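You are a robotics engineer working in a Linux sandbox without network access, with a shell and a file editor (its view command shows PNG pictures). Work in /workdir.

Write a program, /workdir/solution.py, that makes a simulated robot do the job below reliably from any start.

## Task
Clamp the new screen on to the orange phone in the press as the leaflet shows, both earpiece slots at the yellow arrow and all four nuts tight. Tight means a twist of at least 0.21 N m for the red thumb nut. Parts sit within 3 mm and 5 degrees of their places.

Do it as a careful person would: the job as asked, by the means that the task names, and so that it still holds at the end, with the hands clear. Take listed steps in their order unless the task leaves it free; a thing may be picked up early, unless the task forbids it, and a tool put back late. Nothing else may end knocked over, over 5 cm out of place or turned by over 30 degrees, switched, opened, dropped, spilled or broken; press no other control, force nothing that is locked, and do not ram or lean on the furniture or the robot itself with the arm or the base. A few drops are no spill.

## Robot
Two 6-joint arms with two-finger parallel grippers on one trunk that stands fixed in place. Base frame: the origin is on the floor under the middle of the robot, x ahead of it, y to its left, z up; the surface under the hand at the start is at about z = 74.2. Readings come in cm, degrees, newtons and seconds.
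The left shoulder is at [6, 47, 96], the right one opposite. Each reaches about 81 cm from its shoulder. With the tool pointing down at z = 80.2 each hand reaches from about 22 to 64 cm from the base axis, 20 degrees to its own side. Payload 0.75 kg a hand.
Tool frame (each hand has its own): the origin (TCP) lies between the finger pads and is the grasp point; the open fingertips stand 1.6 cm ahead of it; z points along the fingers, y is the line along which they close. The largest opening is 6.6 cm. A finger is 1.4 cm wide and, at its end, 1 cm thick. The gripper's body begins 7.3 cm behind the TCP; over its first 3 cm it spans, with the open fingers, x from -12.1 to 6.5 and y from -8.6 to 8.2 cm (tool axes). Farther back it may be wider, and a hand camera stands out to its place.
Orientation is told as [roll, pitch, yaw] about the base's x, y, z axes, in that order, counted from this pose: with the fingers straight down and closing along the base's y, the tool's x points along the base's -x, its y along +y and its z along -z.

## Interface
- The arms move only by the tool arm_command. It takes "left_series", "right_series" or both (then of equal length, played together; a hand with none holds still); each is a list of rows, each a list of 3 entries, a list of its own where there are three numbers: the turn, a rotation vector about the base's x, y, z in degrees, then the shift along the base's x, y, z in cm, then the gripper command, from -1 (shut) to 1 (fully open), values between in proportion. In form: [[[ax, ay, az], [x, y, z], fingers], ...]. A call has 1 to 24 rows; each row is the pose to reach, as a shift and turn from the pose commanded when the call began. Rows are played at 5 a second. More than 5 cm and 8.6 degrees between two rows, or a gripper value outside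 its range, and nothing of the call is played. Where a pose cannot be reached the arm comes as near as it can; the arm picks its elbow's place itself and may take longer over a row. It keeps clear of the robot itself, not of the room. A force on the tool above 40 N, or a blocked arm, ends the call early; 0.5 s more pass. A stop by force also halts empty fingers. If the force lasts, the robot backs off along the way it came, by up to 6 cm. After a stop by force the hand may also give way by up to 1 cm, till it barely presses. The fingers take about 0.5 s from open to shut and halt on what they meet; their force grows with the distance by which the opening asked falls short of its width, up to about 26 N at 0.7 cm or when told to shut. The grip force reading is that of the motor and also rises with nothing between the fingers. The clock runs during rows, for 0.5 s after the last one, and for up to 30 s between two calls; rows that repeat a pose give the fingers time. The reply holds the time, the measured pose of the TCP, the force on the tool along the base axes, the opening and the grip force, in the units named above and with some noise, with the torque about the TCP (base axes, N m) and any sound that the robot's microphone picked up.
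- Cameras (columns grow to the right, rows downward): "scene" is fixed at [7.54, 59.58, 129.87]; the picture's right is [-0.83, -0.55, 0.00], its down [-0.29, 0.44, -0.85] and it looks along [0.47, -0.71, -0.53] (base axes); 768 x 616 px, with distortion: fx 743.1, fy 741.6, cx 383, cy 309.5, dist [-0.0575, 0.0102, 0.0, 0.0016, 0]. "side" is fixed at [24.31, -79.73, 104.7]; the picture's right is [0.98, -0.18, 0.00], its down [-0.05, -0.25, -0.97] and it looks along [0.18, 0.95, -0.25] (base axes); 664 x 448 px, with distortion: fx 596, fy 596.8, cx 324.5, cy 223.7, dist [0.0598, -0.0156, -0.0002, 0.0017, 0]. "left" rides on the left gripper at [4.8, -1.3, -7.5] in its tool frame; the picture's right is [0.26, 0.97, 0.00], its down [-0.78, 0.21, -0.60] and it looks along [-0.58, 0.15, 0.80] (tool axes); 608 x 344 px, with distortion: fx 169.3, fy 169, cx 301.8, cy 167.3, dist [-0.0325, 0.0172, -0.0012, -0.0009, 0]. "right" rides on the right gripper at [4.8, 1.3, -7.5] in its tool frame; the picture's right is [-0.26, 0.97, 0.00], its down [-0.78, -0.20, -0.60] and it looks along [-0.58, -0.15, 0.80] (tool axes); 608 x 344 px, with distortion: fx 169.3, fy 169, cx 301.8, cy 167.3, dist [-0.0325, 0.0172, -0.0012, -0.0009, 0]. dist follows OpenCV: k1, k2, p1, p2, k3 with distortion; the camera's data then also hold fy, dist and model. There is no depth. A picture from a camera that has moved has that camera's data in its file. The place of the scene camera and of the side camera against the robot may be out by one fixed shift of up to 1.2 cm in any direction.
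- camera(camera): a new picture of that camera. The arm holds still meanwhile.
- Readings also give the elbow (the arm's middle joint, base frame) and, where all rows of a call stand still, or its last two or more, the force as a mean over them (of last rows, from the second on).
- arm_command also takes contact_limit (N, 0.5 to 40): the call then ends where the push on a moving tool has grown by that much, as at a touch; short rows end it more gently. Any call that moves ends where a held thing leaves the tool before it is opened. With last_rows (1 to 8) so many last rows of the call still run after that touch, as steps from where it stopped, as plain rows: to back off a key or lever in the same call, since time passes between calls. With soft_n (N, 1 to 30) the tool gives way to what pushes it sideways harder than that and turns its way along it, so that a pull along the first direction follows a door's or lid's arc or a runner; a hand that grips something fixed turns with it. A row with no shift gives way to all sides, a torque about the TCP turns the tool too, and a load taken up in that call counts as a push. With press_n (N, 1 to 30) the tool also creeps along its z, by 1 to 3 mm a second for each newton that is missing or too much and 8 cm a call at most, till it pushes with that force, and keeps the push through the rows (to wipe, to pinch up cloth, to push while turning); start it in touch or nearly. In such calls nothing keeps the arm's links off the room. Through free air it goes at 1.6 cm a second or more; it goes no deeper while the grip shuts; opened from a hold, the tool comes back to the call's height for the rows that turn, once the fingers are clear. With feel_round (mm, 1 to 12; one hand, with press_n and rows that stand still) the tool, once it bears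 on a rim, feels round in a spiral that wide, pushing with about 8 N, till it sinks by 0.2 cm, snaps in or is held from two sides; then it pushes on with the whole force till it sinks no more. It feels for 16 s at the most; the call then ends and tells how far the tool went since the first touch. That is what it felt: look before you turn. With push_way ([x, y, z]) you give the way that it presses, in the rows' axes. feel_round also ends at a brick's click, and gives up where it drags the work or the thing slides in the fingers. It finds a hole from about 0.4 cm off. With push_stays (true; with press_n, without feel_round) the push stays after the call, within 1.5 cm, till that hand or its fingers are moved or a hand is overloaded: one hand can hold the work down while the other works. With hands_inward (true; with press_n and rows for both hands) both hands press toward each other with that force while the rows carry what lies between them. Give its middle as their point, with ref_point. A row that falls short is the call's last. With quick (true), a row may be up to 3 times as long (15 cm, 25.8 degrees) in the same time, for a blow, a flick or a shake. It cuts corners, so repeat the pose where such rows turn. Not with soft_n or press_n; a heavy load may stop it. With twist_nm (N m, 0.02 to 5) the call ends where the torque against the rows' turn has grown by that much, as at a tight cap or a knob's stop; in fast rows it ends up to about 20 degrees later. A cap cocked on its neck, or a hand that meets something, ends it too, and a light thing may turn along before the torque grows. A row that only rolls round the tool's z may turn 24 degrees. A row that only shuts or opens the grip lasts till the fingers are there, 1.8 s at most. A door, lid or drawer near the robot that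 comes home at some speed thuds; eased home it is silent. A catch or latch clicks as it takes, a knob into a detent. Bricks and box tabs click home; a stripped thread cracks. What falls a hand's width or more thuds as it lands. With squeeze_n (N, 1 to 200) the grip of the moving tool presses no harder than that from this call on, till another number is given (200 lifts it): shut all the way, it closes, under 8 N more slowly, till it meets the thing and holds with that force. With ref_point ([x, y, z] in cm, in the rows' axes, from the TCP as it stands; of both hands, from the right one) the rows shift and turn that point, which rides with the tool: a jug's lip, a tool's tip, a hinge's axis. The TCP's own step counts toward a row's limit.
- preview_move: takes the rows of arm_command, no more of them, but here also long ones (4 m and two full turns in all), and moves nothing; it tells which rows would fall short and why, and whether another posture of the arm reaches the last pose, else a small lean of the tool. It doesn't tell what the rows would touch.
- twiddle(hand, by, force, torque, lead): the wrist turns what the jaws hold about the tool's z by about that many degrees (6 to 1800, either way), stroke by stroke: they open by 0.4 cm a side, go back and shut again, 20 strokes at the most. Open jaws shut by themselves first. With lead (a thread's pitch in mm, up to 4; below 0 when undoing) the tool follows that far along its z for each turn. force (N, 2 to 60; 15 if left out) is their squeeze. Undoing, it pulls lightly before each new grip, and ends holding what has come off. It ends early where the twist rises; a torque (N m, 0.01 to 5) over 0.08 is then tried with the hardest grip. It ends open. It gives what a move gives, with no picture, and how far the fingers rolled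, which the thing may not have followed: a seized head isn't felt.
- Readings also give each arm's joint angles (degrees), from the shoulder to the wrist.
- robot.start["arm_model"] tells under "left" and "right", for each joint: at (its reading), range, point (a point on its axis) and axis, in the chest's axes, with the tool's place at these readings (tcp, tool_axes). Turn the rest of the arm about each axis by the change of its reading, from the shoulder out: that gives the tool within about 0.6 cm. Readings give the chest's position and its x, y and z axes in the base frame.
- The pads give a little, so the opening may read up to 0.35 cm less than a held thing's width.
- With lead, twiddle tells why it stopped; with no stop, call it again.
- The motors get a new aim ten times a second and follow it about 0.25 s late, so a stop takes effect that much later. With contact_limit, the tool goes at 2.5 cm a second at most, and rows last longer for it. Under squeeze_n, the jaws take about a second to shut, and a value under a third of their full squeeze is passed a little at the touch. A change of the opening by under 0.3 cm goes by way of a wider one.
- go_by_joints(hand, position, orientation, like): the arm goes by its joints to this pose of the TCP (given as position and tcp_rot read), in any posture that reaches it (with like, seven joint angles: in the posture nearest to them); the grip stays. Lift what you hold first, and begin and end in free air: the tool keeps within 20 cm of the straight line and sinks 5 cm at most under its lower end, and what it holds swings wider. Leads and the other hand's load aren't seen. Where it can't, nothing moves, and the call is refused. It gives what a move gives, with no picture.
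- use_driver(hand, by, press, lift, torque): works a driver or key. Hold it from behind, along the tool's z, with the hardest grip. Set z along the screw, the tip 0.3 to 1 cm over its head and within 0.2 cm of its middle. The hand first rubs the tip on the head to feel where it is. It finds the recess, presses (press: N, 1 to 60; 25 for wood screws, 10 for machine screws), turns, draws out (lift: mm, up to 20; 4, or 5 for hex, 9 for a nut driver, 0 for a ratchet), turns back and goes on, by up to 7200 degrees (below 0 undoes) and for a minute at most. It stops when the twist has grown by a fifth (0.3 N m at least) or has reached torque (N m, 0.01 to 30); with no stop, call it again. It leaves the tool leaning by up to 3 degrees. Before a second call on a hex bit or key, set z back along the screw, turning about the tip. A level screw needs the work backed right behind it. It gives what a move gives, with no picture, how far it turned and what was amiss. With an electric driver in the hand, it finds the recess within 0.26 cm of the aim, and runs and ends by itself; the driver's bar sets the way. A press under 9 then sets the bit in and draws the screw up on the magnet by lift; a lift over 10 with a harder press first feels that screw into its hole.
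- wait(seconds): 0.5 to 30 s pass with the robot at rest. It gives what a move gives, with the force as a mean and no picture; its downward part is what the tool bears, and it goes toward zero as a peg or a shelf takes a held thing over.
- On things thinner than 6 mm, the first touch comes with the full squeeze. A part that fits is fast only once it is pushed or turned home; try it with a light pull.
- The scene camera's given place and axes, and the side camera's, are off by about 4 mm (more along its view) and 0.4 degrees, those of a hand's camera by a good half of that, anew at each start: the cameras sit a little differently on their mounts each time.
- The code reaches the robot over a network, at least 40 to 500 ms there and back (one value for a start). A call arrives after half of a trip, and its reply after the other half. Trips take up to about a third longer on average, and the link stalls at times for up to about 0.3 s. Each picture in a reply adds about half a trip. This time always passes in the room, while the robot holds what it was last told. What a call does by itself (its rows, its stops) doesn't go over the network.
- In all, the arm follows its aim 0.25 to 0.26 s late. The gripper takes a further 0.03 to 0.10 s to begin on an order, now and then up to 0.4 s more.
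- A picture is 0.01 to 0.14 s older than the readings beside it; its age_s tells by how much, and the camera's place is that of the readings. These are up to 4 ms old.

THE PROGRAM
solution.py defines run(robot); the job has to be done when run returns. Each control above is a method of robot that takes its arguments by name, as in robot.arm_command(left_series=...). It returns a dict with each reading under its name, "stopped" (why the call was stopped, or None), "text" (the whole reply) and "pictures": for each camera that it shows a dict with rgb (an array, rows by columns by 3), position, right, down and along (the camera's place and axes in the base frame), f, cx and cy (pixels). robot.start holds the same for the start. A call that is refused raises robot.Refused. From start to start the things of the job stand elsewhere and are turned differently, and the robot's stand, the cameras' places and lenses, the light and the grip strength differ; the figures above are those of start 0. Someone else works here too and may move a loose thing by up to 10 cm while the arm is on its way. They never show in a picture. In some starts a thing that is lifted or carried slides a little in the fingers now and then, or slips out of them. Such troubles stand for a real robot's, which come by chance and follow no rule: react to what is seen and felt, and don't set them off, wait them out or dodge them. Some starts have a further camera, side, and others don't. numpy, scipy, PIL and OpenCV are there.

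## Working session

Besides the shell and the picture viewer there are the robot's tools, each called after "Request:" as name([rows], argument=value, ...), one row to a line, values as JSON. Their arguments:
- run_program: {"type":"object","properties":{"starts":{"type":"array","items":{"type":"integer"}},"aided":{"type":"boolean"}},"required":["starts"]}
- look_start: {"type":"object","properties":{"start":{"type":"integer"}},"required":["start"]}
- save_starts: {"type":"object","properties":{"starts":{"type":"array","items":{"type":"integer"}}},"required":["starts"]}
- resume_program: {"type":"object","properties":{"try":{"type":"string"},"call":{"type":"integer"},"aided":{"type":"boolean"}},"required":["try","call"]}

Start 0 reads:
time_s: 0.0
left_position: [28.26, 5.71, 105.88]
left_tcp_rot: [0.9, 0.4, -0.3]
left_contact_force: [-0.5, 0.0, -0.8]
left_moment: [0.02, 0.02, -0.02]
left_width: 6.6
left_grasp_force: 0.0
left_joint angles: [61.7, 24.0, 0.0, 56.6, 0.0, 100.3, 61.4]
left_elbow: [14.27, 31.56, 120.92]
right_position: [36.28, -20.62, 99.83]
right_tcp_rot: [-0.6, 0.7, 0.2]
right_contact_force: [0.7, -0.2, -0.7]
right_moment: [-0.05, 0.0, 0.03]
right_width: 6.63
right_grasp_force: 0.1
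right_joint angles: [41.1, 9.6, 0.0, 89.6, 0.0, 81.8, 40.9]
right_elbow: [14.32, -39.7, 124.63]
chest position: [-0.02, -0.0, 96.0]
chest axes: [[1.0, 0.0, 0.0], [0.0, 1.0, 0.0], [0.0, 0.0, 1.0]]
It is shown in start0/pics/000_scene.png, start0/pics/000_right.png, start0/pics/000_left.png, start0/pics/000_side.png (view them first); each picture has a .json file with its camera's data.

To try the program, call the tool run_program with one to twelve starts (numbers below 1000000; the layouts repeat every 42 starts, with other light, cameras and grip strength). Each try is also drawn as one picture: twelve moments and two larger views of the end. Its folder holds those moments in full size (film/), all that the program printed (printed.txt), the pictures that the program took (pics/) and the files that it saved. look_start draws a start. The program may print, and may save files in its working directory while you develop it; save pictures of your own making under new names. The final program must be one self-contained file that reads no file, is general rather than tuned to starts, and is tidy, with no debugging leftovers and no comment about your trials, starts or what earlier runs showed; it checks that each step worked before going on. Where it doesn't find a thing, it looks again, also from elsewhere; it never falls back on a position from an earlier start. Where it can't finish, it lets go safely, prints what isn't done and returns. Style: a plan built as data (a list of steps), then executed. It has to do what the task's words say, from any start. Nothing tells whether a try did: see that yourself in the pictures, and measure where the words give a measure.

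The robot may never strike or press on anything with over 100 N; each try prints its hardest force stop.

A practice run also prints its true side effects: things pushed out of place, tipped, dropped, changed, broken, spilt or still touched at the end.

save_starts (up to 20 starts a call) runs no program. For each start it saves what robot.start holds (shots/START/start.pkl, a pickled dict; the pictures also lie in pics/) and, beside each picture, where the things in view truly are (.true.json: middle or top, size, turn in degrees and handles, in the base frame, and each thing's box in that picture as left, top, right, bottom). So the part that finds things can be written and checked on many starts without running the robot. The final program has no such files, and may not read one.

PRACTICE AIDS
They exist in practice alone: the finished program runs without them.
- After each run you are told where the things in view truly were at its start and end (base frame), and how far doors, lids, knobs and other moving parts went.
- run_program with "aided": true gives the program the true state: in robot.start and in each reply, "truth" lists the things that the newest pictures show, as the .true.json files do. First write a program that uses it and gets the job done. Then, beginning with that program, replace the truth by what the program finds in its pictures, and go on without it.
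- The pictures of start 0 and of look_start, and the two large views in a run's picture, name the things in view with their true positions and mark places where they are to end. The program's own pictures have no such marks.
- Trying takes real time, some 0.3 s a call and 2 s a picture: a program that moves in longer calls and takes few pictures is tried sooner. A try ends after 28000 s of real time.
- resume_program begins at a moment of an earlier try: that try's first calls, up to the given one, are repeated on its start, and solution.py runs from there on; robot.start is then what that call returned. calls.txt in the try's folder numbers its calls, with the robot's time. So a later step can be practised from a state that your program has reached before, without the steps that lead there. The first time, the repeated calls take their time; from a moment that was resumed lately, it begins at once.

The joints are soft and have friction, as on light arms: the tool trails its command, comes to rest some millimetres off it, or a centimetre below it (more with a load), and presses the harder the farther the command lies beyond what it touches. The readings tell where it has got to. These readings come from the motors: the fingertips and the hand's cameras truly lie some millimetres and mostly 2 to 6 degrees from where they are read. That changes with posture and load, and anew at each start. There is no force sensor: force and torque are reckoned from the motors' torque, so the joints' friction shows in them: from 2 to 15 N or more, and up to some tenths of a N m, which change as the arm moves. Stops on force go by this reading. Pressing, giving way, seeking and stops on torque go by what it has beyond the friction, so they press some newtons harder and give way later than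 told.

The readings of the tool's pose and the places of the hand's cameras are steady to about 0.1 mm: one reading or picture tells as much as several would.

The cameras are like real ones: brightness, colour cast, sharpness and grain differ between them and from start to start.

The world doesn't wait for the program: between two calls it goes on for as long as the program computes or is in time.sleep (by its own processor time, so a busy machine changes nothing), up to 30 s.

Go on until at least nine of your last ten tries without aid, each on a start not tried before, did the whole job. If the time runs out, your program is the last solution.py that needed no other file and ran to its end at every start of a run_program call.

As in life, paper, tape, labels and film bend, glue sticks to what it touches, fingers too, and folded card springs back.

```bash
cd /workdir; ls -laR . | head -50; for f in start0/pics/*.json; do echo $f; cat $f; echo; done; nproc; free -g; python3 -V
```

```text
.:
total 16
drwxr-xr-x  4 agent agent 4096 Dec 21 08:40 .
drwxr-xr-x 22 root  root  4096 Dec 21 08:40 ..
drwxr-xr-x  2 agent agent 4096 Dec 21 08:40 pics
drwxr-xr-x  3 agent agent 4096 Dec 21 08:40 start0

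./pics:
total 8
drwxr-xr-x 2 agent agent 4096 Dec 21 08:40 .
drwxr-xr-x 4 agent agent 4096 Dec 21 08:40 ..

./start0:
total 12
drwxr-xr-x 3 agent agent 4096 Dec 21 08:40 .
drwxr-xr-x 4 agent agent 4096 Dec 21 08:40 ..
drwxr-xr-x 2 agent agent 4096 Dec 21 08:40 pics

./start0/pics:
total 1596
drwxr-xr-x 2 agent agent   4096 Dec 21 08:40 .
drwxr-xr-x 3 agent agent   4096 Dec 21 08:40 ..
-rw-r--r-- 1 agent agent    271 Jan  1  1970 000_left.json
-rw-r--r-- 1 agent agent 283491 Jan  1  1970 000_left.png
-rw-r--r-- 1 agent agent    276 Jan  1  1970 000_right.json
-rw-r--r-- 1 agent agent 286110 Jan  1  1970 000_right.png
-rw-r--r-- 1 agent agent    271 Jan  1  1970 000_scene.json
-rw-r--r-- 1 agent agent 621316 Jan  1  1970 000_scene.png
-rw-r--r-- 1 agent agent    273 Jan  1  1970 000_side.json
-rw-r--r-- 1 agent agent 410812 Jan  1  1970 000_side.png
start0/pics/000_left.json
{"position": [23.45, 4.33, 113.48], "right": [-0.252, 0.9676, 0.0164], "down": [0.78, 0.193, 0.5952], "along": [0.5728, 0.1627, -0.8034], "f": 169.3, "cx": 301.8, "cy": 167.3, "fy": 169.0, "dist": [-0.0325, 0.0172, -0.0012, -0.0009, 0], "model": "radial", "age_s": 0.096}
start0/pics/000_right.json
{"position": [31.6, -19.31, 107.34], "right": [0.2515, 0.9677, -0.0135], "down": [0.7828, -0.1952, 0.5909], "along": [0.5692, -0.1591, -0.8066], "f": 169.3, "cx": 301.8, "cy": 167.3, "fy": 169.0, "dist": [-0.0325, 0.0172, -0.0012, -0.0009, 0], "model": "radial", "age_s": 0.1}
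start0/pics/000_scene.json
{"position": [7.54, 59.58, 129.87], "right": [-0.8337, -0.5522, 0.0], "down": [-0.2934, 0.4431, -0.8471], "along": [0.4677, -0.7063, -0.5314], "f": 743.1, "cx": 383.0, "cy": 309.5, "fy": 741.6, "dist": [-0.0575, 0.0102, 0.0, 0.0016, 0], "model": "radial", "age_s": 0.098}
start0/pics/000_side.json
{"position": [24.31, -79.73, 104.7], "right": [0.9827, -0.185, 0.0], "down": [-0.0465, -0.2473, -0.9678], "along": [0.179, 0.9511, -0.2516], "f": 596.0, "cx": 324.5, "cy": 223.7, "fy": 596.8, "dist": [0.0598, -0.0156, -0.0002, 0.0017, 0], "model": "radial", "age_s": 0.124}
2
               total        used        free      shared  buff/cache   available
Mem:               3           0           3           0           0           3
Swap:              0           0           0
Python 3.13.15
```

View /workdir/start0/pics/000_scene.png

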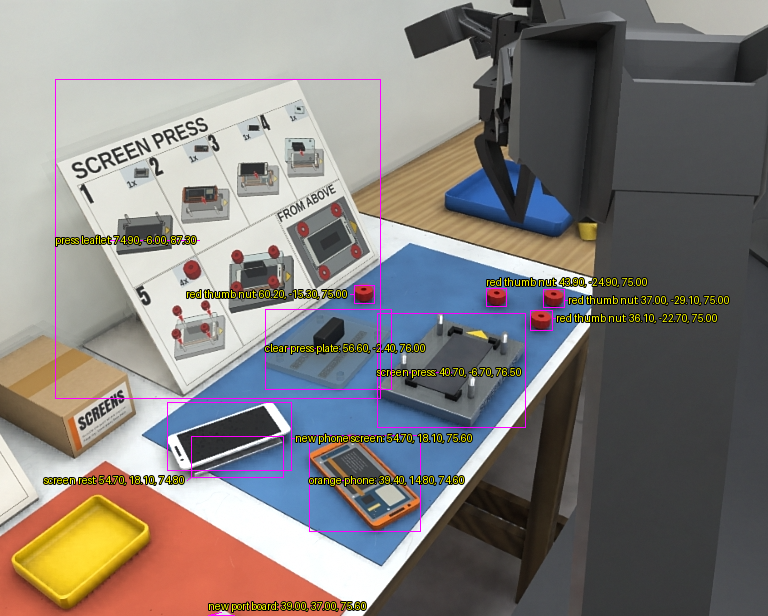

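View /workdir/start0/pics/000_right.png

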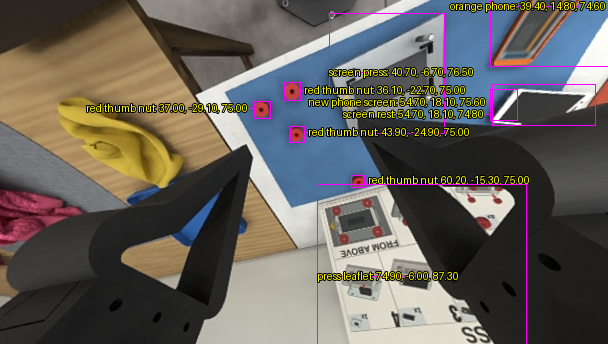

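View /workdir/start0/pics/000_left.png

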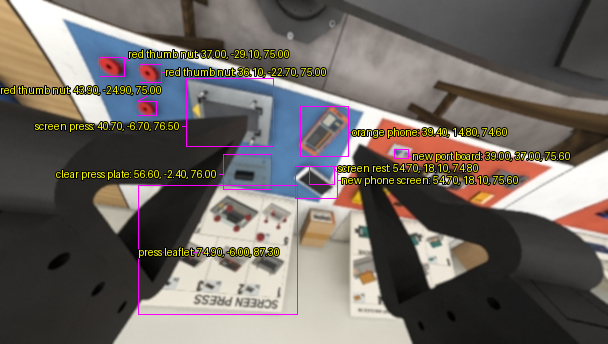

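View /workdir/start0/pics/000_side.png

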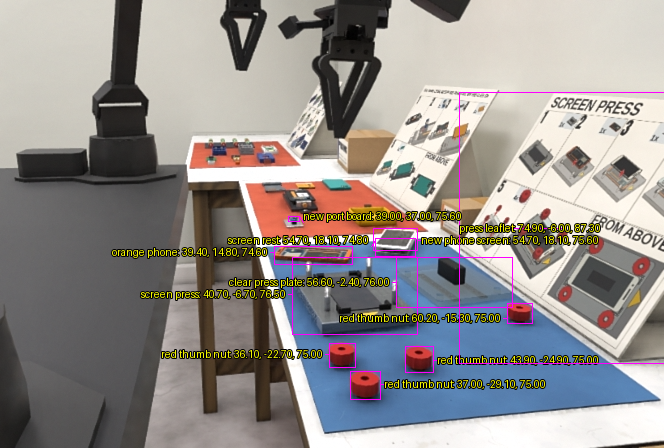

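Request:
save_starts(starts=[0,1,2,3,4,5,6,7,8,9,10,11,12,13,14,15,16,17,18,19])

```text
shots/0: start.pkl, pics/000_scene.true.json, pics/000_right.true.json, pics/000_left.true.json, pics/000_side.true.json
shots/1: start.pkl, pics/000_scene.true.json, pics/000_right.true.json, pics/000_left.true.json, pics/000_side.true.json
shots/2: start.pkl, pics/000_scene.true.json, pics/000_right.true.json, pics/000_left.true.json, pics/000_side.true.json
shots/3: start.pkl, pics/000_scene.true.json, pics/000_right.true.json, pics/000_left.true.json, pics/000_side.true.json
shots/4: start.pkl, pics/000_scene.true.json, pics/000_right.true.json, pics/000_left.true.json, pics/000_side.true.json
shots/5: start.pkl, pics/000_scene.true.json, pics/000_right.true.json, pics/000_left.true.json, pics/000_side.true.json
shots/6: start.pkl, pics/000_scene.true.json, pics/000_right.true.json, pics/000_left.true.json, pics/000_side.true.json
shots/7: start.pkl, pics/000_scene.true.json, pics/000_right.true.json, pics/000_left.true.json, pics/000_side.true.json
shots/8: start.pkl, pics/000_scene.true.json, pics/000_right.true.json, pics/000_left.true.json, pics/000_side.true.json
shots/9: start.pkl, pics/000_scene.true.json, pics/000_right.true.json, pics/000_left.true.json, pics/000_side.true.json
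shots/10: start.pkl, pics/000_scene.true.json, pics/000_right.true.json, pics/000_left.true.json, pics/000_side.true.json
shots/11: start.pkl, pics/000_scene.true.json, pics/000_right.true.json, pics/000_left.true.json, pics/000_side.true.json
shots/12: start.pkl, pics/000_scene.true.json, pics/000_right.true.json, pics/000_left.true.json, pics/000_side.true.json
shots/13: start.pkl, pics/000_scene.true.json, pics/000_right.true.json, pics/000_left.true.json, pics/000_side.true.json
shots/14: start.pkl, pics/000_scene.true.json, pics/000_right.true.json, pics/000_left.true.json, pics/000_side.true.json
shots/15: start.pkl, pics/000_scene.true.json, pics/000_right.true.json, pics/000_left.true.json, pics/000_side.true.json
shots/16: start.pkl, pics/000_scene.true.json, pics/000_right.true.json, pics/000_left.true.json, pics/000_side.true.json
shots/17: start.pkl, pics/000_scene.true.json, pics/000_right.true.json, pics/000_left.true.json, pics/000_side.true.json
shots/18: start.pkl, pics/000_scene.true.json, pics/000_right.true.json, pics/000_left.true.json, pics/000_side.true.json
shots/19: start.pkl, pics/000_scene.true.json, pics/000_right.true.json, pics/000_left.true.json, pics/000_side.true.json
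```

Request:
save_starts(starts=[20,21,22,23,24,25,26,27,28,29,30,31,32,33,34,35,36,37,38,39])

```text
shots/20: start.pkl, pics/000_scene.true.json, pics/000_right.true.json, pics/000_left.true.json, pics/000_side.true.json
shots/21: start.pkl, pics/000_scene.true.json, pics/000_right.true.json, pics/000_left.true.json, pics/000_side.true.json
shots/22: start.pkl, pics/000_scene.true.json, pics/000_right.true.json, pics/000_left.true.json, pics/000_side.true.json
shots/23: start.pkl, pics/000_scene.true.json, pics/000_right.true.json, pics/000_left.true.json, pics/000_side.true.json
shots/24: start.pkl, pics/000_scene.true.json, pics/000_right.true.json, pics/000_left.true.json, pics/000_side.true.json
shots/25: start.pkl, pics/000_scene.true.json, pics/000_right.true.json, pics/000_left.true.json, pics/000_side.true.json
shots/26: start.pkl, pics/000_scene.true.json, pics/000_right.true.json, pics/000_left.true.json, pics/000_side.true.json
shots/27: start.pkl, pics/000_scene.true.json, pics/000_right.true.json, pics/000_left.true.json, pics/000_side.true.json
shots/28: start.pkl, pics/000_scene.true.json, pics/000_right.true.json, pics/000_left.true.json, pics/000_side.true.json
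shots/29: start.pkl, pics/000_scene.true.json, pics/000_right.true.json, pics/000_left.true.json, pics/000_side.true.json
shots/30: start.pkl, pics/000_scene.true.json, pics/000_right.true.json, pics/000_left.true.json, pics/000_side.true.json
shots/31: start.pkl, pics/000_scene.true.json, pics/000_right.true.json, pics/000_left.true.json, pics/000_side.true.json
shots/32: start.pkl, pics/000_scene.true.json, pics/000_right.true.json, pics/000_left.true.json, pics/000_side.true.json
shots/33: start.pkl, pics/000_scene.true.json, pics/000_right.true.json, pics/000_left.true.json, pics/000_side.true.json
shots/34: start.pkl, pics/000_scene.true.json, pics/000_right.true.json, pics/000_left.true.json, pics/000_side.true.json
shots/35: start.pkl, pics/000_scene.true.json, pics/000_right.true.json, pics/000_left.true.json, pics/000_side.true.json
shots/36: start.pkl, pics/000_scene.true.json, pics/000_right.true.json, pics/000_left.true.json, pics/000_side.true.json
shots/37: start.pkl, pics/000_scene.true.json, pics/000_right.true.json, pics/000_left.true.json, pics/000_side.true.json
shots/38: start.pkl, pics/000_scene.true.json, pics/000_right.true.json, pics/000_left.true.json, pics/000_side.true.json
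shots/39: start.pkl, pics/000_scene.true.json, pics/000_right.true.json, pics/000_left.true.json, pics/000_side.true.json
```

```bash
cd /workdir; ls -R shots/0; cat shots/0/pics/000_scene.true.json; echo; python3 -c "
import pickle
s=pickle.load(open('shots/0/start.pkl','rb'))
for k,v in s.items():
    if k=='pictures':
        for c,p in v.items():
            print(c,{a:(b if a!='rgb' else b.shape) for a,b in p.items()})
    else: print(k,repr(v))
"; pip list 2>/dev/null
```

```text
shots/0:
pics
start.pkl

shots/0/pics:
000_left.json
000_left.png
000_left.true.json
000_right.json
000_right.png
000_right.true.json
000_scene.json
000_scene.png
000_scene.true.json
000_side.json
000_side.png
000_side.true.json
{"time_s": 0.0, "things": [{"name": "screen press", "centre": [40.7, -6.7, 76.5], "size": [17.2, 12.0, 4.7], "yaw": -86.0, "tilt": 0, "foot_top_z": [74.2, 78.9], "box": [377, 313, 525, 427]}, {"name": "orange phone", "centre": [39.4, 14.8, 74.6], "size": [12.4, 5.8, 0.8], "yaw": 159.0, "tilt": 0, "foot_top_z": [74.2, 75.0], "box": [309, 435, 420, 531]}, {"name": "new phone screen", "centre": [54.7, 18.1, 75.6], "size": [12.4, 5.8, 0.5], "yaw": 63.0, "tilt": 0, "foot_top_z": [75.4, 75.9], "box": [167, 402, 291, 470]}, {"name": "clear press plate", "centre": [56.6, -2.4, 76.0], "size": [14.0, 11.2, 3.6], "yaw": -83.0, "tilt": 0, "foot_top_z": [74.2, 77.8], "box": [265, 309, 391, 389]}, {"name": "red thumb nut", "centre": [36.1, -22.7, 75.0], "size": [2.8, 2.8, 1.7], "yaw": 51.0, "tilt": 0, "foot_top_z": [74.2, 75.9], "box": [530, 310, 552, 330]}, {"name": "red thumb nut", "centre": [43.9, -24.9, 75.0], "size": [2.8, 2.8, 1.7], "yaw": -128.0, "tilt": 0, "foot_top_z": [74.2, 75.9], "box": [486, 288, 506, 306]}, {"name": "red thumb nut", "centre": [60.2, -15.3, 75.0],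 "size": [2.8, 2.8, 1.7], "yaw": 30.0, "tilt": 0, "foot_top_z": [74.2, 75.9], "box": [354, 285, 374, 303]}, {"name": "red thumb nut", "centre": [37.0, -29.1, 75.0], "size": [2.8, 2.8, 1.7], "yaw": 16.0, "tilt": 0, "foot_top_z": [74.2, 75.9], "box": [543, 289, 564, 307]}, {"name": "screen rest", "centre": [54.7, 18.1, 74.8], "size": [10.0, 5.6, 1.2], "yaw": -117.0, "tilt": 0, "foot_top_z": [74.2, 75.4], "box": [191, 436, 283, 477]}, {"name": "press leaflet", "centre": [74.9, -6.0, 87.3], "size": [42.0, 19.3, 26.5], "yaw": -90.0, "tilt": 0, "foot_top_z": [74.0, 100.5], "box": [55, 79, 380, 398]}, {"name": "new port board", "centre": [39.0, 37.0, 75.6], "size": [1.6, 3.8, 0.4], "yaw": 0.0, "tilt": 0, "foot_top_z": [75.4, 75.8], "box": [208, 615, 234, 625]}]}
stopped None
text 'time_s: 0.0\nleft_position: [28.26, 5.71, 105.88]\nleft_tcp_rot: [0.9, 0.4, -0.3]\nleft_contact_force: [-0.5, 0.0, -0.8]\nleft_moment: [0.02, 0.02, -0.02]\nleft_width: 6.6\nleft_grasp_force: 0.0\nleft_joint angles: [61.7, 24.0, 0.0, 56.6, 0.0, 100.3, 61.4]\nleft_elbow: [14.27, 31.56, 120.92]\nright_position: [36.28, -20.62, 99.83]\nright_tcp_rot: [-0.6, 0.7, 0.2]\nright_contact_force: [0.7, -0.2, -0.7]\nright_moment: [-0.05, 0.0, 0.03]\nright_width: 6.63\nright_grasp_force: 0.1\nright_joint angles: [41.1, 9.6, 0.0, 89.6, 0.0, 81.8, 40.9]\nright_elbow: [14.32, -39.7, 124.63]\nchest position: [-0.02, -0.0, 96.0]\nchest axes: [[1.0, 0.0, 0.0], [0.0, 1.0, 0.0], [0.0, 0.0, 1.0]]'
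time_s 0.0
left_position [28.26, 5.71, 105.88]
left_tcp_rot [0.9, 0.4, -0.3]
left_contact_force [-0.5, 0.0, -0.8]
left_moment [0.02, 0.02, -0.02]
left_width 6.6
left_grasp_force 0.0
left_joint angles [61.7, 24.0, 0.0, 56.6, 0.0, 100.3, 61.4]
left_elbow [14.27, 31.56, 120.92]
right_position [36.28, -20.62, 99.83]
right_tcp_rot [-0.6, 0.7, 0.2]
right_contact_force [0.7, -0.2, -0.7]
right_moment [-0.05, 0.0, 0.03]
right_width 6.63
right_grasp_force 0.1
right_joint angles [41.1, 9.6, 0.0, 89.6, 0.0, 81.8, 40.9]
right_elbow [14.32, -39.7, 124.63]
chest position [-0.02, -0.0, 96.0]
chest axes [[1.0, 0.0, 0.0], [0.0, 1.0, 0.0], [0.0, 0.0, 1.0]]
scene {'position': array([  7.54,  59.58, 129.87]), 'right': array([-0.8337, -0.5522,  0.    ]), 'down': array([-0.2934,  0.4431, -0.8471]), 'along': array([ 0.4677, -0.7063, -0.5314]), 'f': 743.1, 'cx': 383.0, 'cy': 309.5, 'fy': 741.6, 'dist': array([-0.0575,  0.0102,  0.    ,  0.0016,  0.    ]), 'model': 'radial', 'age_s': 0.098, 'rgb': (616, 768, 3)}
right {'position': array([ 31.6 , -19.31, 107.34]), 'right': array([ 0.2515,  0.9677, -0.0135]), 'down': array([ 0.7828, -0.1952,  0.5909]), 'along': array([ 0.5692, -0.1591, -0.8066]), 'f': 169.3, 'cx': 301.8, 'cy': 167.3, 'fy': 169.0, 'dist': array([-0.0325,  0.0172, -0.0012, -0.0009,  0.    ]), 'model': 'radial', 'age_s': 0.1, 'rgb': (344, 608, 3)}
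left {'position': array([ 23.45,   4.33, 113.48]), 'right': array([-0.252 ,  0.9676,  0.0164]), 'down': array([0.78  , 0.193 , 0.5952]), 'along': array([ 0.5728,  0.1627, -0.8034]), 'f': 169.3, 'cx': 301.8, 'cy': 167.3, 'fy': 169.0, 'dist': array([-0.0325,  0.0172, -0.0012, -0.0009,  0.    ]), 'model': 'radial', 'age_s': 0.096, 'rgb': (344, 608, 3)}
side {'position': array([ 24.31, -79.73, 104.7 ]), 'right': array([ 0.9827, -0.185 ,  0.    ]), 'down': array([-0.0465, -0.2473, -0.9678]), 'along': array([ 0.179 ,  0.9511, -0.2516]), 'f': 596.0, 'cx': 324.5, 'cy': 223.7, 'fy': 596.8, 'dist': array([ 0.0598, -0.0156, -0.0002,  0.0017,  0.    ]), 'model': 'radial', 'age_s': 0.124, 'rgb': (448, 664, 3)}
arm_model {'left': {'at': [61.68, 24.03, 0.0, 56.61, -0.01, 100.34, 61.35], 'range': [[-175.0, 175.0], [-104.0, 70.0], [0.0, 0.0], [2.0, 178.0], [-175.0, 175.0], [-105.0, 126.0], [-175.0, 175.0]], 'point': [[6.0, 47.0, -4.81], [6.0, 47.0, 0.0], [6.0, 47.0, 0.0], [14.38, 31.46, 24.98], [23.74, 14.09, 28.23], [28.42, 5.4, 29.86], [28.33, 5.56, 19.38]], 'axis': [[0.0, 0.0, -1.0], [0.8803, 0.4744, 0.0], [0.0, 0.0, 0.0], [0.8803, 0.4744, 0.0], [-0.4681, 0.8686, -0.1627], [0.8803, 0.4744, 0.0002], [0.008, -0.0151, 0.9999]], 'slides': [False, False, False, False, False, False, False], 'tcp': [28.27, 5.7, 9.89], 'tool_axes': [[-1.0, 0.0048, 0.0072], [0.005, 0.9999, 0.0151], [-0.0072, 0.0151, -0.9999]]}, 'right': {'at': [41.13, 9.58, 0.0, 89.61, -0.02, 81.75, 40.86], 'range': [[-175.0, 175.0], [-104.0, 70.0], [0.0, 0.0], [2.0, 178.0], [-175.0, 175.0], [-105.0, 126.0], [-175.0, 175.0]], 'point': [[6.0, -47.0, -4.8], [6.0, -47.0, 0.0], [6.0, -47.0, 0.0], [14.18, -39.85, 28.59], [29.05, -26.87, 25.4], [36.49, -20.37, 23.8], [36.36, -20.49, 13.33]], 'axis': [[0.0, 0.0, 1.0], [-0.6578, 0.7532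, 0.0], [0.0, 0.0, 0.0], [-0.6578, 0.7532, 0.0], [0.7435, 0.6493, -0.1597], [-0.6578, 0.7532, -0.0004], [-0.0121, -0.0111, -0.9999]], 'slides': [False, False, False, False, False, False, False], 'tcp': [36.26, -20.6, 3.83], 'tool_axes': [[-0.9999, -0.004, 0.0114], [-0.0041, 0.9999, -0.0111], [-0.0113, -0.0111, -0.9999]]}}
```

```bash
cd /workdir; python3 -c "
import pickle,json
for i in range(40):
    s=pickle.load(open(f'shots/{i}/start.pkl','rb'))
    th={}
    T=[]
    for c in s['pictures']:
        for t in json.load(open(f'shots/{i}/pics/000_{c}.true.json'))['things']:
            k=(t['name'],tuple(t['centre']))
            if k not in th: th[k]=t
    print(i,list(s['pictures']),s['left_position'],s['right_position'],s['pictures']['scene']['position'],s['pictures'].get('side',{}).get('position'), s['arm_model']['left']['point'][1], s['chest position'])
    print('   ',' | '.join(f\"{t['name'].split()[-1]} {t['centre']} {t['yaw']:.0f}\" for t in th.values()))
"
```

```text
0 ['scene', 'right', 'left', 'side'] [28.26, 5.71, 105.88] [36.28, -20.62, 99.83] [  7.54  59.58 129.87] [ 24.31 -79.73 104.7 ] [6.0, 47.0, 0.0] [-0.02, -0.0, 96.0]
    press [40.7, -6.7, 76.5] -86 | phone [39.4, 14.8, 74.6] 159 | screen [54.7, 18.1, 75.6] 63 | plate [56.6, -2.4, 76.0] -83 | nut [36.1, -22.7, 75.0] 51 | nut [43.9, -24.9, 75.0] -128 | nut [60.2, -15.3, 75.0] 30 | nut [37.0, -29.1, 75.0] 16 | rest [54.7, 18.1, 74.8] -117 | leaflet [74.9, -6.0, 87.3] -90 | board [39.0, 37.0, 75.6] 0
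1 ['scene', 'right', 'left', 'side'] [36.41, 25.29, 103.91] [27.76, -7.96, 106.21] [ 72.97  56.5  154.96] [-13.11 -37.69 121.62] [6.0, 47.0, 0.0] [0.01, 0.02, 96.0]
    press [42.7, 16.1, 76.5] 88 | phone [47.1, 35.0, 74.6] -135 | screen [60.3, 28.7, 75.6] 92 | plate [59.6, 9.9, 76.0] 10 | nut [39.7, -10.1, 75.0] 22 | nut [42.9, -3.7, 75.0] -86 | nut [55.8, -1.7, 75.0] 115 | nut [49.1, -1.7, 75.0] -20 | rest [60.3, 28.7, 74.8] -88 | board [44.0, 52.0, 75.6] 0 | rest [44.0, 52.0, 74.8] -90
2 ['scene', 'right', 'left', 'side'] [33.57, 10.95, 100.92] [35.92, -21.3, 106.42] [ 20.18 -67.02 132.02] [  9.93  66.72 119.55] [6.0, 47.0, 0.0] [-0.02, 0.0, 96.0]
    press [38.7, -0.6, 76.5] -90 | phone [39.9, 15.2, 74.6] 175 | screen [57.5, 17.3, 75.6] 67 | plate [55.5, -7.5, 76.0] -104 | nut [34.5, -13.2, 75.0] -44 | nut [41.0, -25.7, 75.0] 171 | nut [44.5, -15.0, 75.0] 139 | nut [50.6, -24.3, 75.0] 116 | rest [57.5, 17.3, 74.8] -113 | board [39.0, 42.0, 75.6] 0 | rest [39.0, 42.0, 74.8] -90
3 ['scene', 'right', 'left', 'side'] [33.4, 11.45, 104.53] [32.67, -13.25, 99.44] [ 11.51  64.52 130.72] [ 13.44 -67.6  112.99] [6.0, 47.0, 0.0] [-0.01, -0.0, 96.01]Traceback (most recent call last):
  File "<string>", line 12, in <module>
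    print('   ',' | '.join(f"{t['name'].split()[-1]} {t['centre']} {t['yaw']:.0f}" for t in th.values()))
                ~~~~~~~~~~^^^^^^^^^^^^^^^^^^^^^^^^^^^^^^^^^^^^^^^^^^^^^^^^^^^^^^^^^^^^^^^^^^^^^^^^^^^^^^
  File "<string>", line 12, in <genexpr>
    print('   ',' | '.join(f"{t['name'].split()[-1]} {t['centre']} {t['yaw']:.0f}" for t in th.values()))
                                                                    ~^^^^^^^
KeyError: 'yaw'
```

```bash
cd /workdir; mkdir -p v; python3 -c "
import cv2,numpy as np
a=cv2.imread('shots/0/pics/000_scene.png')
cv2.imwrite('v/a.png',cv2.resize(a[70:400,50:390],None,fx=3.5,fy=3.5,interpolation=cv2.INTER_CUBIC))
cv2.imwrite('v/b.png',cv2.resize(a[270:540,150:580],None,fx=3,fy=3,interpolation=cv2.INTER_CUBIC))
"
```

```text
(no output)
```

View /workdir/v/a.png

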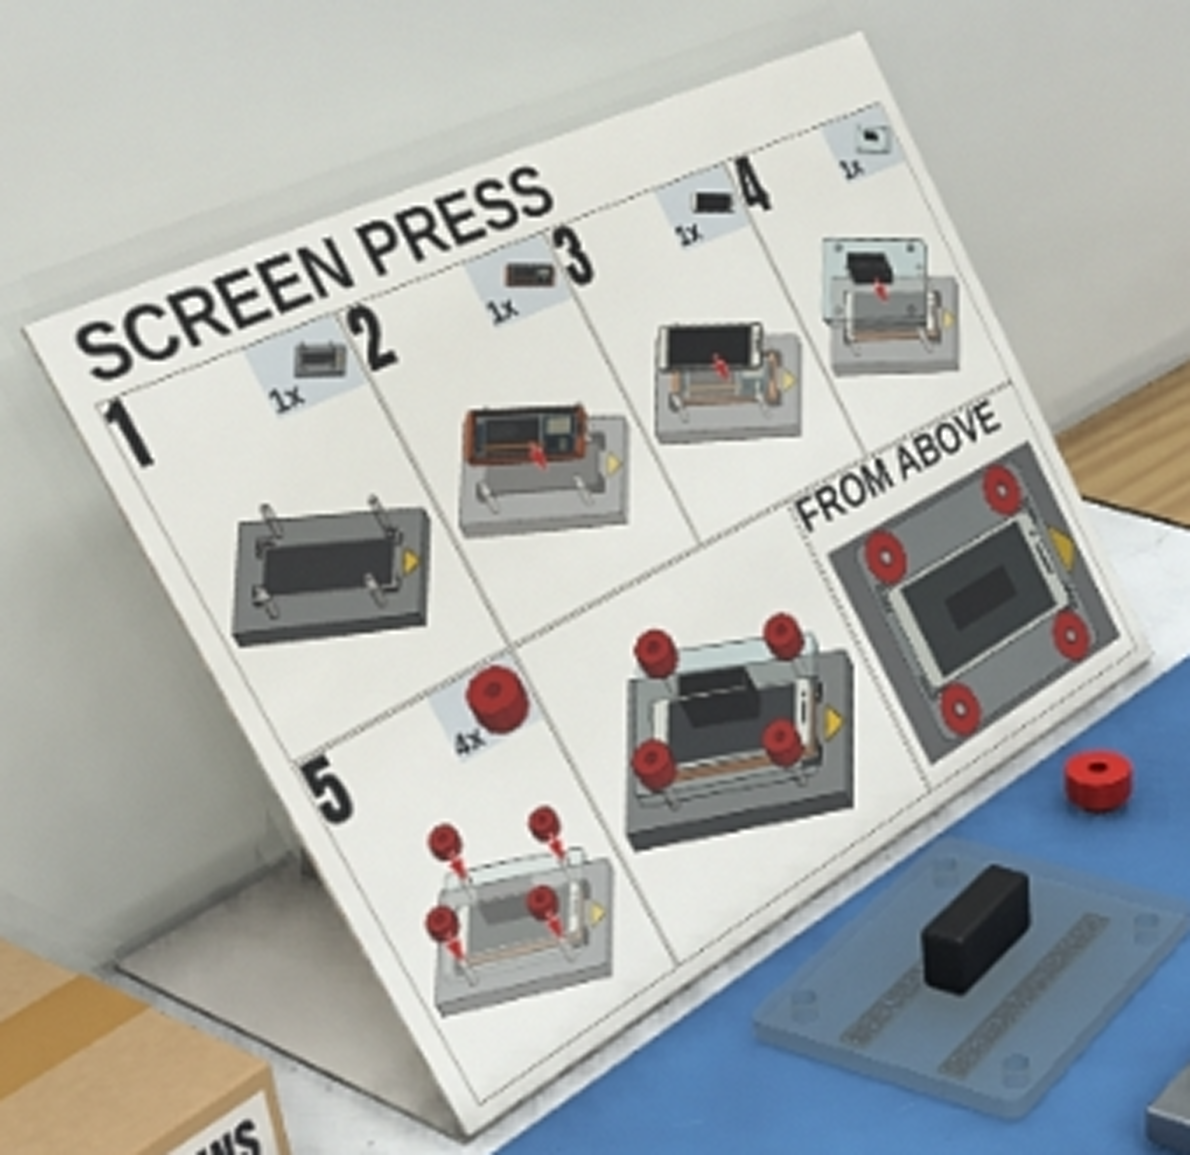

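View /workdir/v/b.png

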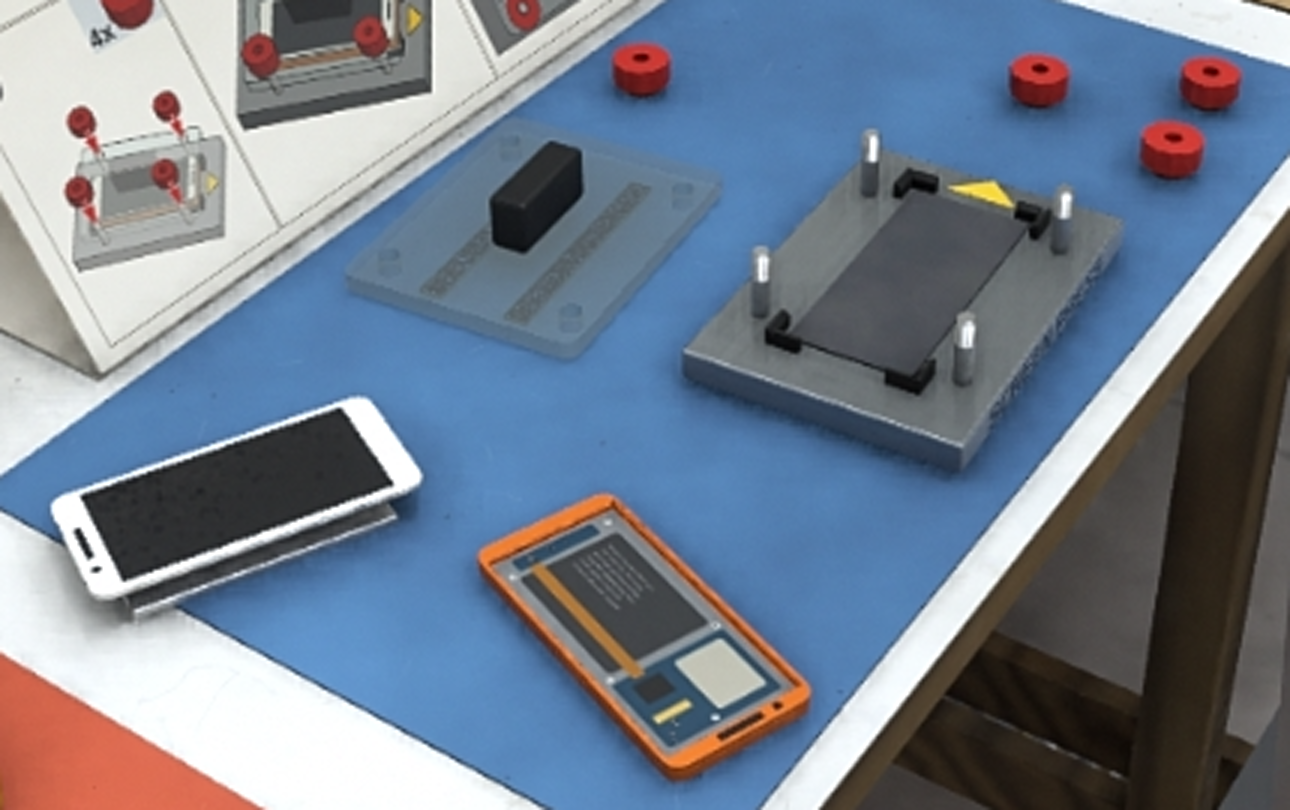

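Request:
save_starts(starts=[40,41,42,43,44,45])

```text
shots/40: start.pkl, pics/000_scene.true.json, pics/000_right.true.json, pics/000_left.true.json, pics/000_side.true.json
shots/41: start.pkl, pics/000_scene.true.json, pics/000_right.true.json, pics/000_left.true.json, pics/000_side.true.json
shots/42: start.pkl, pics/000_scene.true.json, pics/000_right.true.json, pics/000_left.true.json, pics/000_side.true.json
shots/43: start.pkl, pics/000_scene.true.json, pics/000_right.true.json, pics/000_left.true.json, pics/000_side.true.json
shots/44: start.pkl, pics/000_scene.true.json, pics/000_right.true.json, pics/000_left.true.json, pics/000_side.true.json
shots/45: start.pkl, pics/000_scene.true.json, pics/000_right.true.json, pics/000_left.true.json, pics/000_side.true.json
```

```bash
cd /workdir; cat > lib_t.py <<'E'
import pickle,json
def load(i):
    s=pickle.load(open(f'/workdir/shots/{i}/start.pkl','rb'))
    th={}
    for c in s['pictures']:
        for t in json.load(open(f'/workdir/shots/{i}/pics/000_{c}.true.json'))['things']:
            k=(t['name'],tuple(t.get('centre',t.get('top',[]))))
            if k not in th: th[k]=t
    return s,list(th.values())
E
python3 -c "
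from lib_t import *
import numpy as np
for i in range(46):
    s,T=load(i)
    P=s['pictures']
    print(i,'sc',P['scene']['position'].round(),'side',P['side']['position'].round() if 'side' in P else None, 'z',[t['foot_top_z'][0] for t in T if t['name']=='screen press'],' | '.join(f\"{t['name'].split()[-1][:3]} {t['centre'][0]:.0f},{t['centre'][1]:.0f}\"+(f\" {t.get('yaw',999):.0f}\" if 'nut' not in t['name'] else '') for t in T if t['name'] in ('screen press','orange phone','new phone screen','clear press plate','red thumb nut','press leaflet')))
print({t['name'] for i in range(46) for t in load(i)[1]})
"
```

```text
0 sc [  8.  60. 130.] side [ 24. -80. 105.] z [74.2] pre 41,-7 -86 | pho 39,15 159 | scr 55,18 63 | pla 57,-2 -83 | nut 36,-23 | nut 44,-25 | nut 60,-15 | nut 37,-29 | lea 75,-6 -90
1 sc [ 73.  56. 155.] side [-13. -38. 122.] z [74.2] pre 43,16 88 | pho 47,35 -135 | scr 60,29 92 | pla 60,10 10 | nut 40,-10 | nut 43,-4 | nut 56,-2 | nut 49,-2
2 sc [ 20. -67. 132.] side [ 10.  67. 120.] z [74.2] pre 39,-1 -90 | pho 40,15 175 | scr 58,17 67 | pla 56,-8 -104 | nut 34,-13 | nut 41,-26 | nut 44,-15 | nut 51,-24
3 sc [ 12.  65. 131.] side [ 13. -68. 113.] z [74.2] pre 46,0 -85 | pho 46,24 -19 | scr 60,24 90 | pla 62,2 -90 | nut 39,-12 | nut 43,-23 | nut 48,-17 | nut 39,-18
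4 sc [ 20.  58. 146.] side [   6. -103.  122.] z [74.2] pre 40,2 -98 | pho 41,21 -61 | scr 58,20 79 | pla 56,3 -85 | nut 36,-18 | nut 43,-20 | nut 37,-12 | nut 52,-11
5 sc [ -1. -74. 219.] side [  5.  73. 106.] z [74.2] pre 45,8 -92 | pho 44,30 -149 | scr 61,20 68 | pla 62,1 -84 | nut 51,-17 | nut 52,-26 | nut 42,-6 | nut 44,-25
6 sc [ 15. -52. 144.] side [ 25.  81. 111.] z [74.2] pre 41,6 -77 | pho 44,25 -84 | scr 55,27 78 | pla 56,7 -96 | nut 48,-8 | nut 37,-9 | nut 43,-17 | nut 52,-24 | lea 75,4 -90
7 sc [ 21.  72. 134.] side [  8. -63. 112.] z [74.2] pre 41,6 -99 | pho 42,28 -68 | scr 55,20 89 | pla 56,5 83 | nut 41,-11 | nut 37,-19 | nut 48,-10 | nut 53,-19
8 sc [ -7. -99. 193.] side [ 16. -61. 120.] z [74.2] pre 40,9 -90 | pho 42,33 -157 | scr 59,30 77 | pla 55,10 -87 | nut 38,-12 | nut 41,-18 | nut 57,-5 | nut 51,-11 | lea 75,9 -90
9 sc [ 28. -54. 142.] side [ -7. 108. 134.] z [74.2] pre 42,9 93 | pho 45,30 -75 | scr 58,30 99 | pla 58,10 -93 | nut 35,-5 | nut 36,-11 | nut 55,-8 | nut 54,-17 | lea 75,9 -90
10 sc [ 11.  87. 152.] side [ 25. -78. 109.] z [74.2] pre 42,-2 -94 | pho 40,17 -4 | scr 54,18 74 | pla 56,-1 -88 | nut 45,-25 | nut 40,-31 | nut 45,-17 | nut 53,-17 | lea 75,1 -90
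11 sc [ 31. -41. 154.] side [  2. -92. 133.] z [74.2] pre 47,9 -80 | pho 47,27 43 | scr 60,28 93 | pla 62,7 -90 | nut 40,-11 | nut 52,-19 | nut 54,-4 | nut 63,-8 | lea 80,8 -89
12 sc [ 63. -46. 156.] side [ 23.  82. 107.] z [74.2] pre 39,7 -86 | pho 41,26 4 | scr 57,22 108 | pla 55,5 -99 | nut 41,-8 | nut 57,-18 | nut 45,-14 | nut 61,-23
13 sc [ 22. -63. 135.] side [  8.  72. 109.] z [74.2] pre 42,1 -91 | pho 41,23 -122 | scr 58,21 98 | pla 57,0 -85 | nut 38,-13 | nut 35,-24 | nut 55,-19 | nut 50,-25
14 sc [ 17. -66. 170.] side [ 14.  88. 115.] z [74.2] pre 45,12 -169 | pho 42,36 129 | scr 53,35 86 | pla 63,8 -89 | nut 41,-1 | nut 40,-6 | nut 49,-8 | nut 57,-7 | lea 80,9 -90
15 sc [ 69.  59. 157.] side [  8.  91. 107.] z [74.2] pre 43,2 -86 | pho 41,34 -99 | scr 52,20 94 | pla 57,2 -90 | nut 34,-11 | nut 44,-20 | nut 49,-14 | nut 62,-22
16 sc [ 14. -87. 153.] side [  7.  73. 111.] z [74.2] pre 41,4 -86 | pho 38,26 -89 | scr 52,25 53 | pla 56,-4 -92 | nut 45,-11 | nut 43,-21 | nut 36,-15 | nut 52,-18
17 sc [ 25.  68. 135.] side [ 12. -71. 106.] z [74.2] pre 43,4 -93 | pho 42,24 -123 | scr 59,26 102 | pla 57,3 -93 | nut 43,-14 | nut 37,-26 | nut 49,-10 | nut 53,-18
18 sc [ 16. -80. 162.] side [ 10.  69. 120.] z [74.2] pre 40,1 -83 | pho 38,19 14 | scr 51,24 104 | pla 56,6 -95 | nut 42,-15 | nut 42,-21 | nut 50,-21 | nut 36,-16
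19 sc [ 11. 101. 152.] side [ 26. -69. 111.] z [74.2] pre 40,11 -88 | pho 41,30 -147 | scr 56,29 66 | pla 56,12 -88 | nut 44,-3 | nut 53,-7 | nut 44,-14 | nut 38,-19
20 sc [ 28.  59. 144.] side [ 16. -73. 120.] z [74.2] pre 41,-3 -99 | pho 40,19 -30 | scr 54,23 84 | pla 57,-8 -91 | nut 41,-16 | nut 41,-24 | nut 56,-21 | nut 50,-30
21 sc [ 16.  73. 132.] side [ -3. -99. 137.] z [74.2] pre 47,1 1 | pho 43,29 -55 | scr 57,16 60 | pla 56,-16 83 | nut 42,-13 | nut 37,-25 | nut 37,-14 | nut 52,-28
22 sc [ 21.  73. 143.] side [ 17. -68. 108.] z [74.2] pre 41,6 -79 | pho 42,35 143 | scr 57,22 105 | pla 56,2 -90 | nut 36,-9 | nut 34,-18 | nut 46,-10 | nut 54,-19
23 sc [ 67.  47. 152.] side [ 16.  78. 110.] z [74.2] pre 37,1 -89 | pho 42,25 -100 | scr 57,23 100 | pla 54,2 -158 | nut 38,-12 | nut 45,-19 | nut 46,-13 | nut 54,-12
24 sc [ 31. -53. 143.] side [ 32.  82. 106.] z [74.2] pre 45,4 -84 | pho 51,29 -78 | scr 63,26 103 | pla 59,2 -90 | nut 49,-17 | nut 48,-23 | nut 56,-11 | nut 56,-20
25 sc [ 68.  61. 152.] side [ 16.  82. 120.] z [74.2] pre 46,10 -76 | pho 48,38 -142 | scr 60,26 88 | pla 62,7 -90 | nut 49,-9 | nut 43,-19 | nut 57,-9 | nut 62,-13
26 sc [ 42.  59. 149.] side [ 13. 111. 117.] z [74.2] pre 44,5 -92 | pho 45,23 -59 | scr 57,16 107 | pla 60,-13 92 | nut 41,-15 | nut 40,-22 | nut 49,-14 | nut 45,-21
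27 sc [ 14.  56. 136.] side [  -3. -100.  134.] z [74.2] pre 44,-6 96 | pho 49,18 158 | scr 63,16 90 | pla 61,-4 -82 | nut 44,-19 | nut 50,-29 | nut 55,-21 | nut 63,-27
28 sc [ 24. -63. 147.] side [ 25.  64. 125.] z [74.2] pre 42,-6 -95 | pho 44,10 -170 | scr 58,15 72 | pla 57,-8 -87 | nut 42,-21 | nut 36,-30 | nut 59,-20 | nut 49,-35
29 sc [ 35. -66. 136.] side [ 22.  76. 111.] z [74.2] pre 52,2 -91 | pho 48,27 56 | scr 60,21 102 | pla 66,-14 -85 | nut 48,-13 | nut 49,-20 | nut 53,-14 | nut 45,-30
30 sc [ 29.  72. 134.] side [  2. -96. 109.] z [74.2] pre 40,13 82 | pho 41,27 -176 | scr 53,26 106 | pla 57,10 -90 | nut 52,-3 | nut 38,-12 | nut 40,-7 | nut 44,-14
31 sc [ 23. -59. 136.] side [ 15.  78. 122.] z [74.2] pre 41,5 -93 | pho 41,24 -111 | scr 54,29 120 | pla 56,-6 -78 | nut 38,-10 | nut 34,-19 | nut 45,-12 | nut 56,-20
32 sc [ 11.  70. 143.] side [-15. -40. 114.] z [74.2] pre 40,17 -90 | pho 41,42 -5 | scr 59,29 101 | pla 57,12 -83 | nut 45,-8 | nut 51,-14 | nut 42,1 | nut 39,-7 | lea 75,9 -90
33 sc [  6.  69. 138.] side [-12. -45. 115.] z [74.2] pre 48,10 -86 | pho 42,38 -103 | scr 59,30 118 | pla 63,7 -90 | nut 51,-4 | nut 48,-14 | nut 56,-11 | nut 58,-21
34 sc [ 15.  57. 140.] side [ 13. -68. 124.] z [74.2] pre 41,-2 -87 | pho 46,24 -151 | scr 59,15 79 | pla 57,-1 -87 | nut 43,-16 | nut 40,-30 | nut 54,-16 | nut 48,-27
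35 sc [ 56.  78. 177.] side [ 22.  72. 124.] z [74.2] pre 40,0 -58 | pho 37,21 164 | scr 52,22 64 | pla 57,-3 -90 | nut 41,-21 | nut 32,-14 | nut 52,-14 | nut 54,-28 | lea 74,-7 -90
36 sc [  9.  69. 132.] side [ 16. -72. 105.] z [74.2] pre 40,4 -87 | pho 42,33 12 | scr 54,24 100 | pla 56,2 -106 | nut 36,-9 | nut 38,-25 | nut 42,-13 | nut 52,-22
37 sc [ -11. -114.  181.] side [ 22.  83. 117.] z [74.2] pre 42,8 -88 | pho 46,31 85 | scr 57,18 80 | pla 56,2 -91 | nut 35,-10 | nut 55,-15 | nut 53,-10 | nut 51,-24 | lea 75,4 -90
38 sc [ 67.  77. 171.] side [ 21. -84. 104.] z [74.2] pre 44,-7 -91 | pho 40,9 8 | scr 52,19 92 | pla 57,-11 -93 | nut 43,-24 | nut 42,-34 | nut 50,-21 | nut 61,-30
39 sc [  2. -98. 154.] side [ 28.  86. 109.] z [74.2] pre 50,-1 -100 | pho 48,28 46 | scr 63,17 64 | pla 61,-26 -93 | nut 40,-17 | nut 45,-23 | nut 49,-17 | nut 43,-29
40 sc [ 19. -86. 150.] side [ 13.  79. 108.] z [74.2] pre 46,13 -76 | pho 46,34 -164 | scr 64,26 95 | pla 62,9 -93 | nut 44,-4 | nut 44,-19 | nut 48,-10 | nut 50,-16
41 sc [ 17. -66. 137.] side [  2.  67. 116.] z [74.2] pre 39,-5 -85 | pho 37,19 55 | scr 52,14 69 | pla 56,-7 -95 | nut 40,-21 | nut 37,-26 | nut 55,-18 | nut 43,-26
42 sc [ 12.  80. 165.] side [-14. -97. 131.] z [74.2] pre 41,-7 -86 | pho 39,15 159 | scr 55,18 63 | pla 57,-2 -83 | nut 36,-23 | nut 44,-25 | nut 60,-15 | nut 37,-29 | lea 75,-6 -90
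43 sc [ 51.  74. 147.] side [-18. 103. 138.] z [74.2] pre 43,16 88 | pho 47,35 -135 | scr 60,29 92 | pla 60,10 10 | nut 40,-10 | nut 43,-4 | nut 56,-2 | nut 49,-2
44 sc [ 27.  60. 139.] side [  2. -67. 118.] z [74.2] pre 39,-1 -90 | pho 40,15 175 | scr 58,17 67 | pla 56,-8 -104 | nut 34,-13 | nut 41,-26 | nut 44,-15 | nut 51,-24
45 sc [ 11. -72. 172.] side [ 18.  74. 116.] z [74.2] pre 46,0 -85 | pho 46,24 -19 | scr 60,24 90 | pla 62,2 -90 | nut 39,-12 | nut 43,-23 | nut 48,-17 | nut 39,-18
{'screen carton', 'blue tray', 'screen rest', 'yellow scrap tray', 'orange phone', 'red thumb nut', 'yellow cloth', 'screen press', 'clear press plate', 'new port board', 'board rest', 'new phone screen', 'burnt port board', 'press leaflet'}
```

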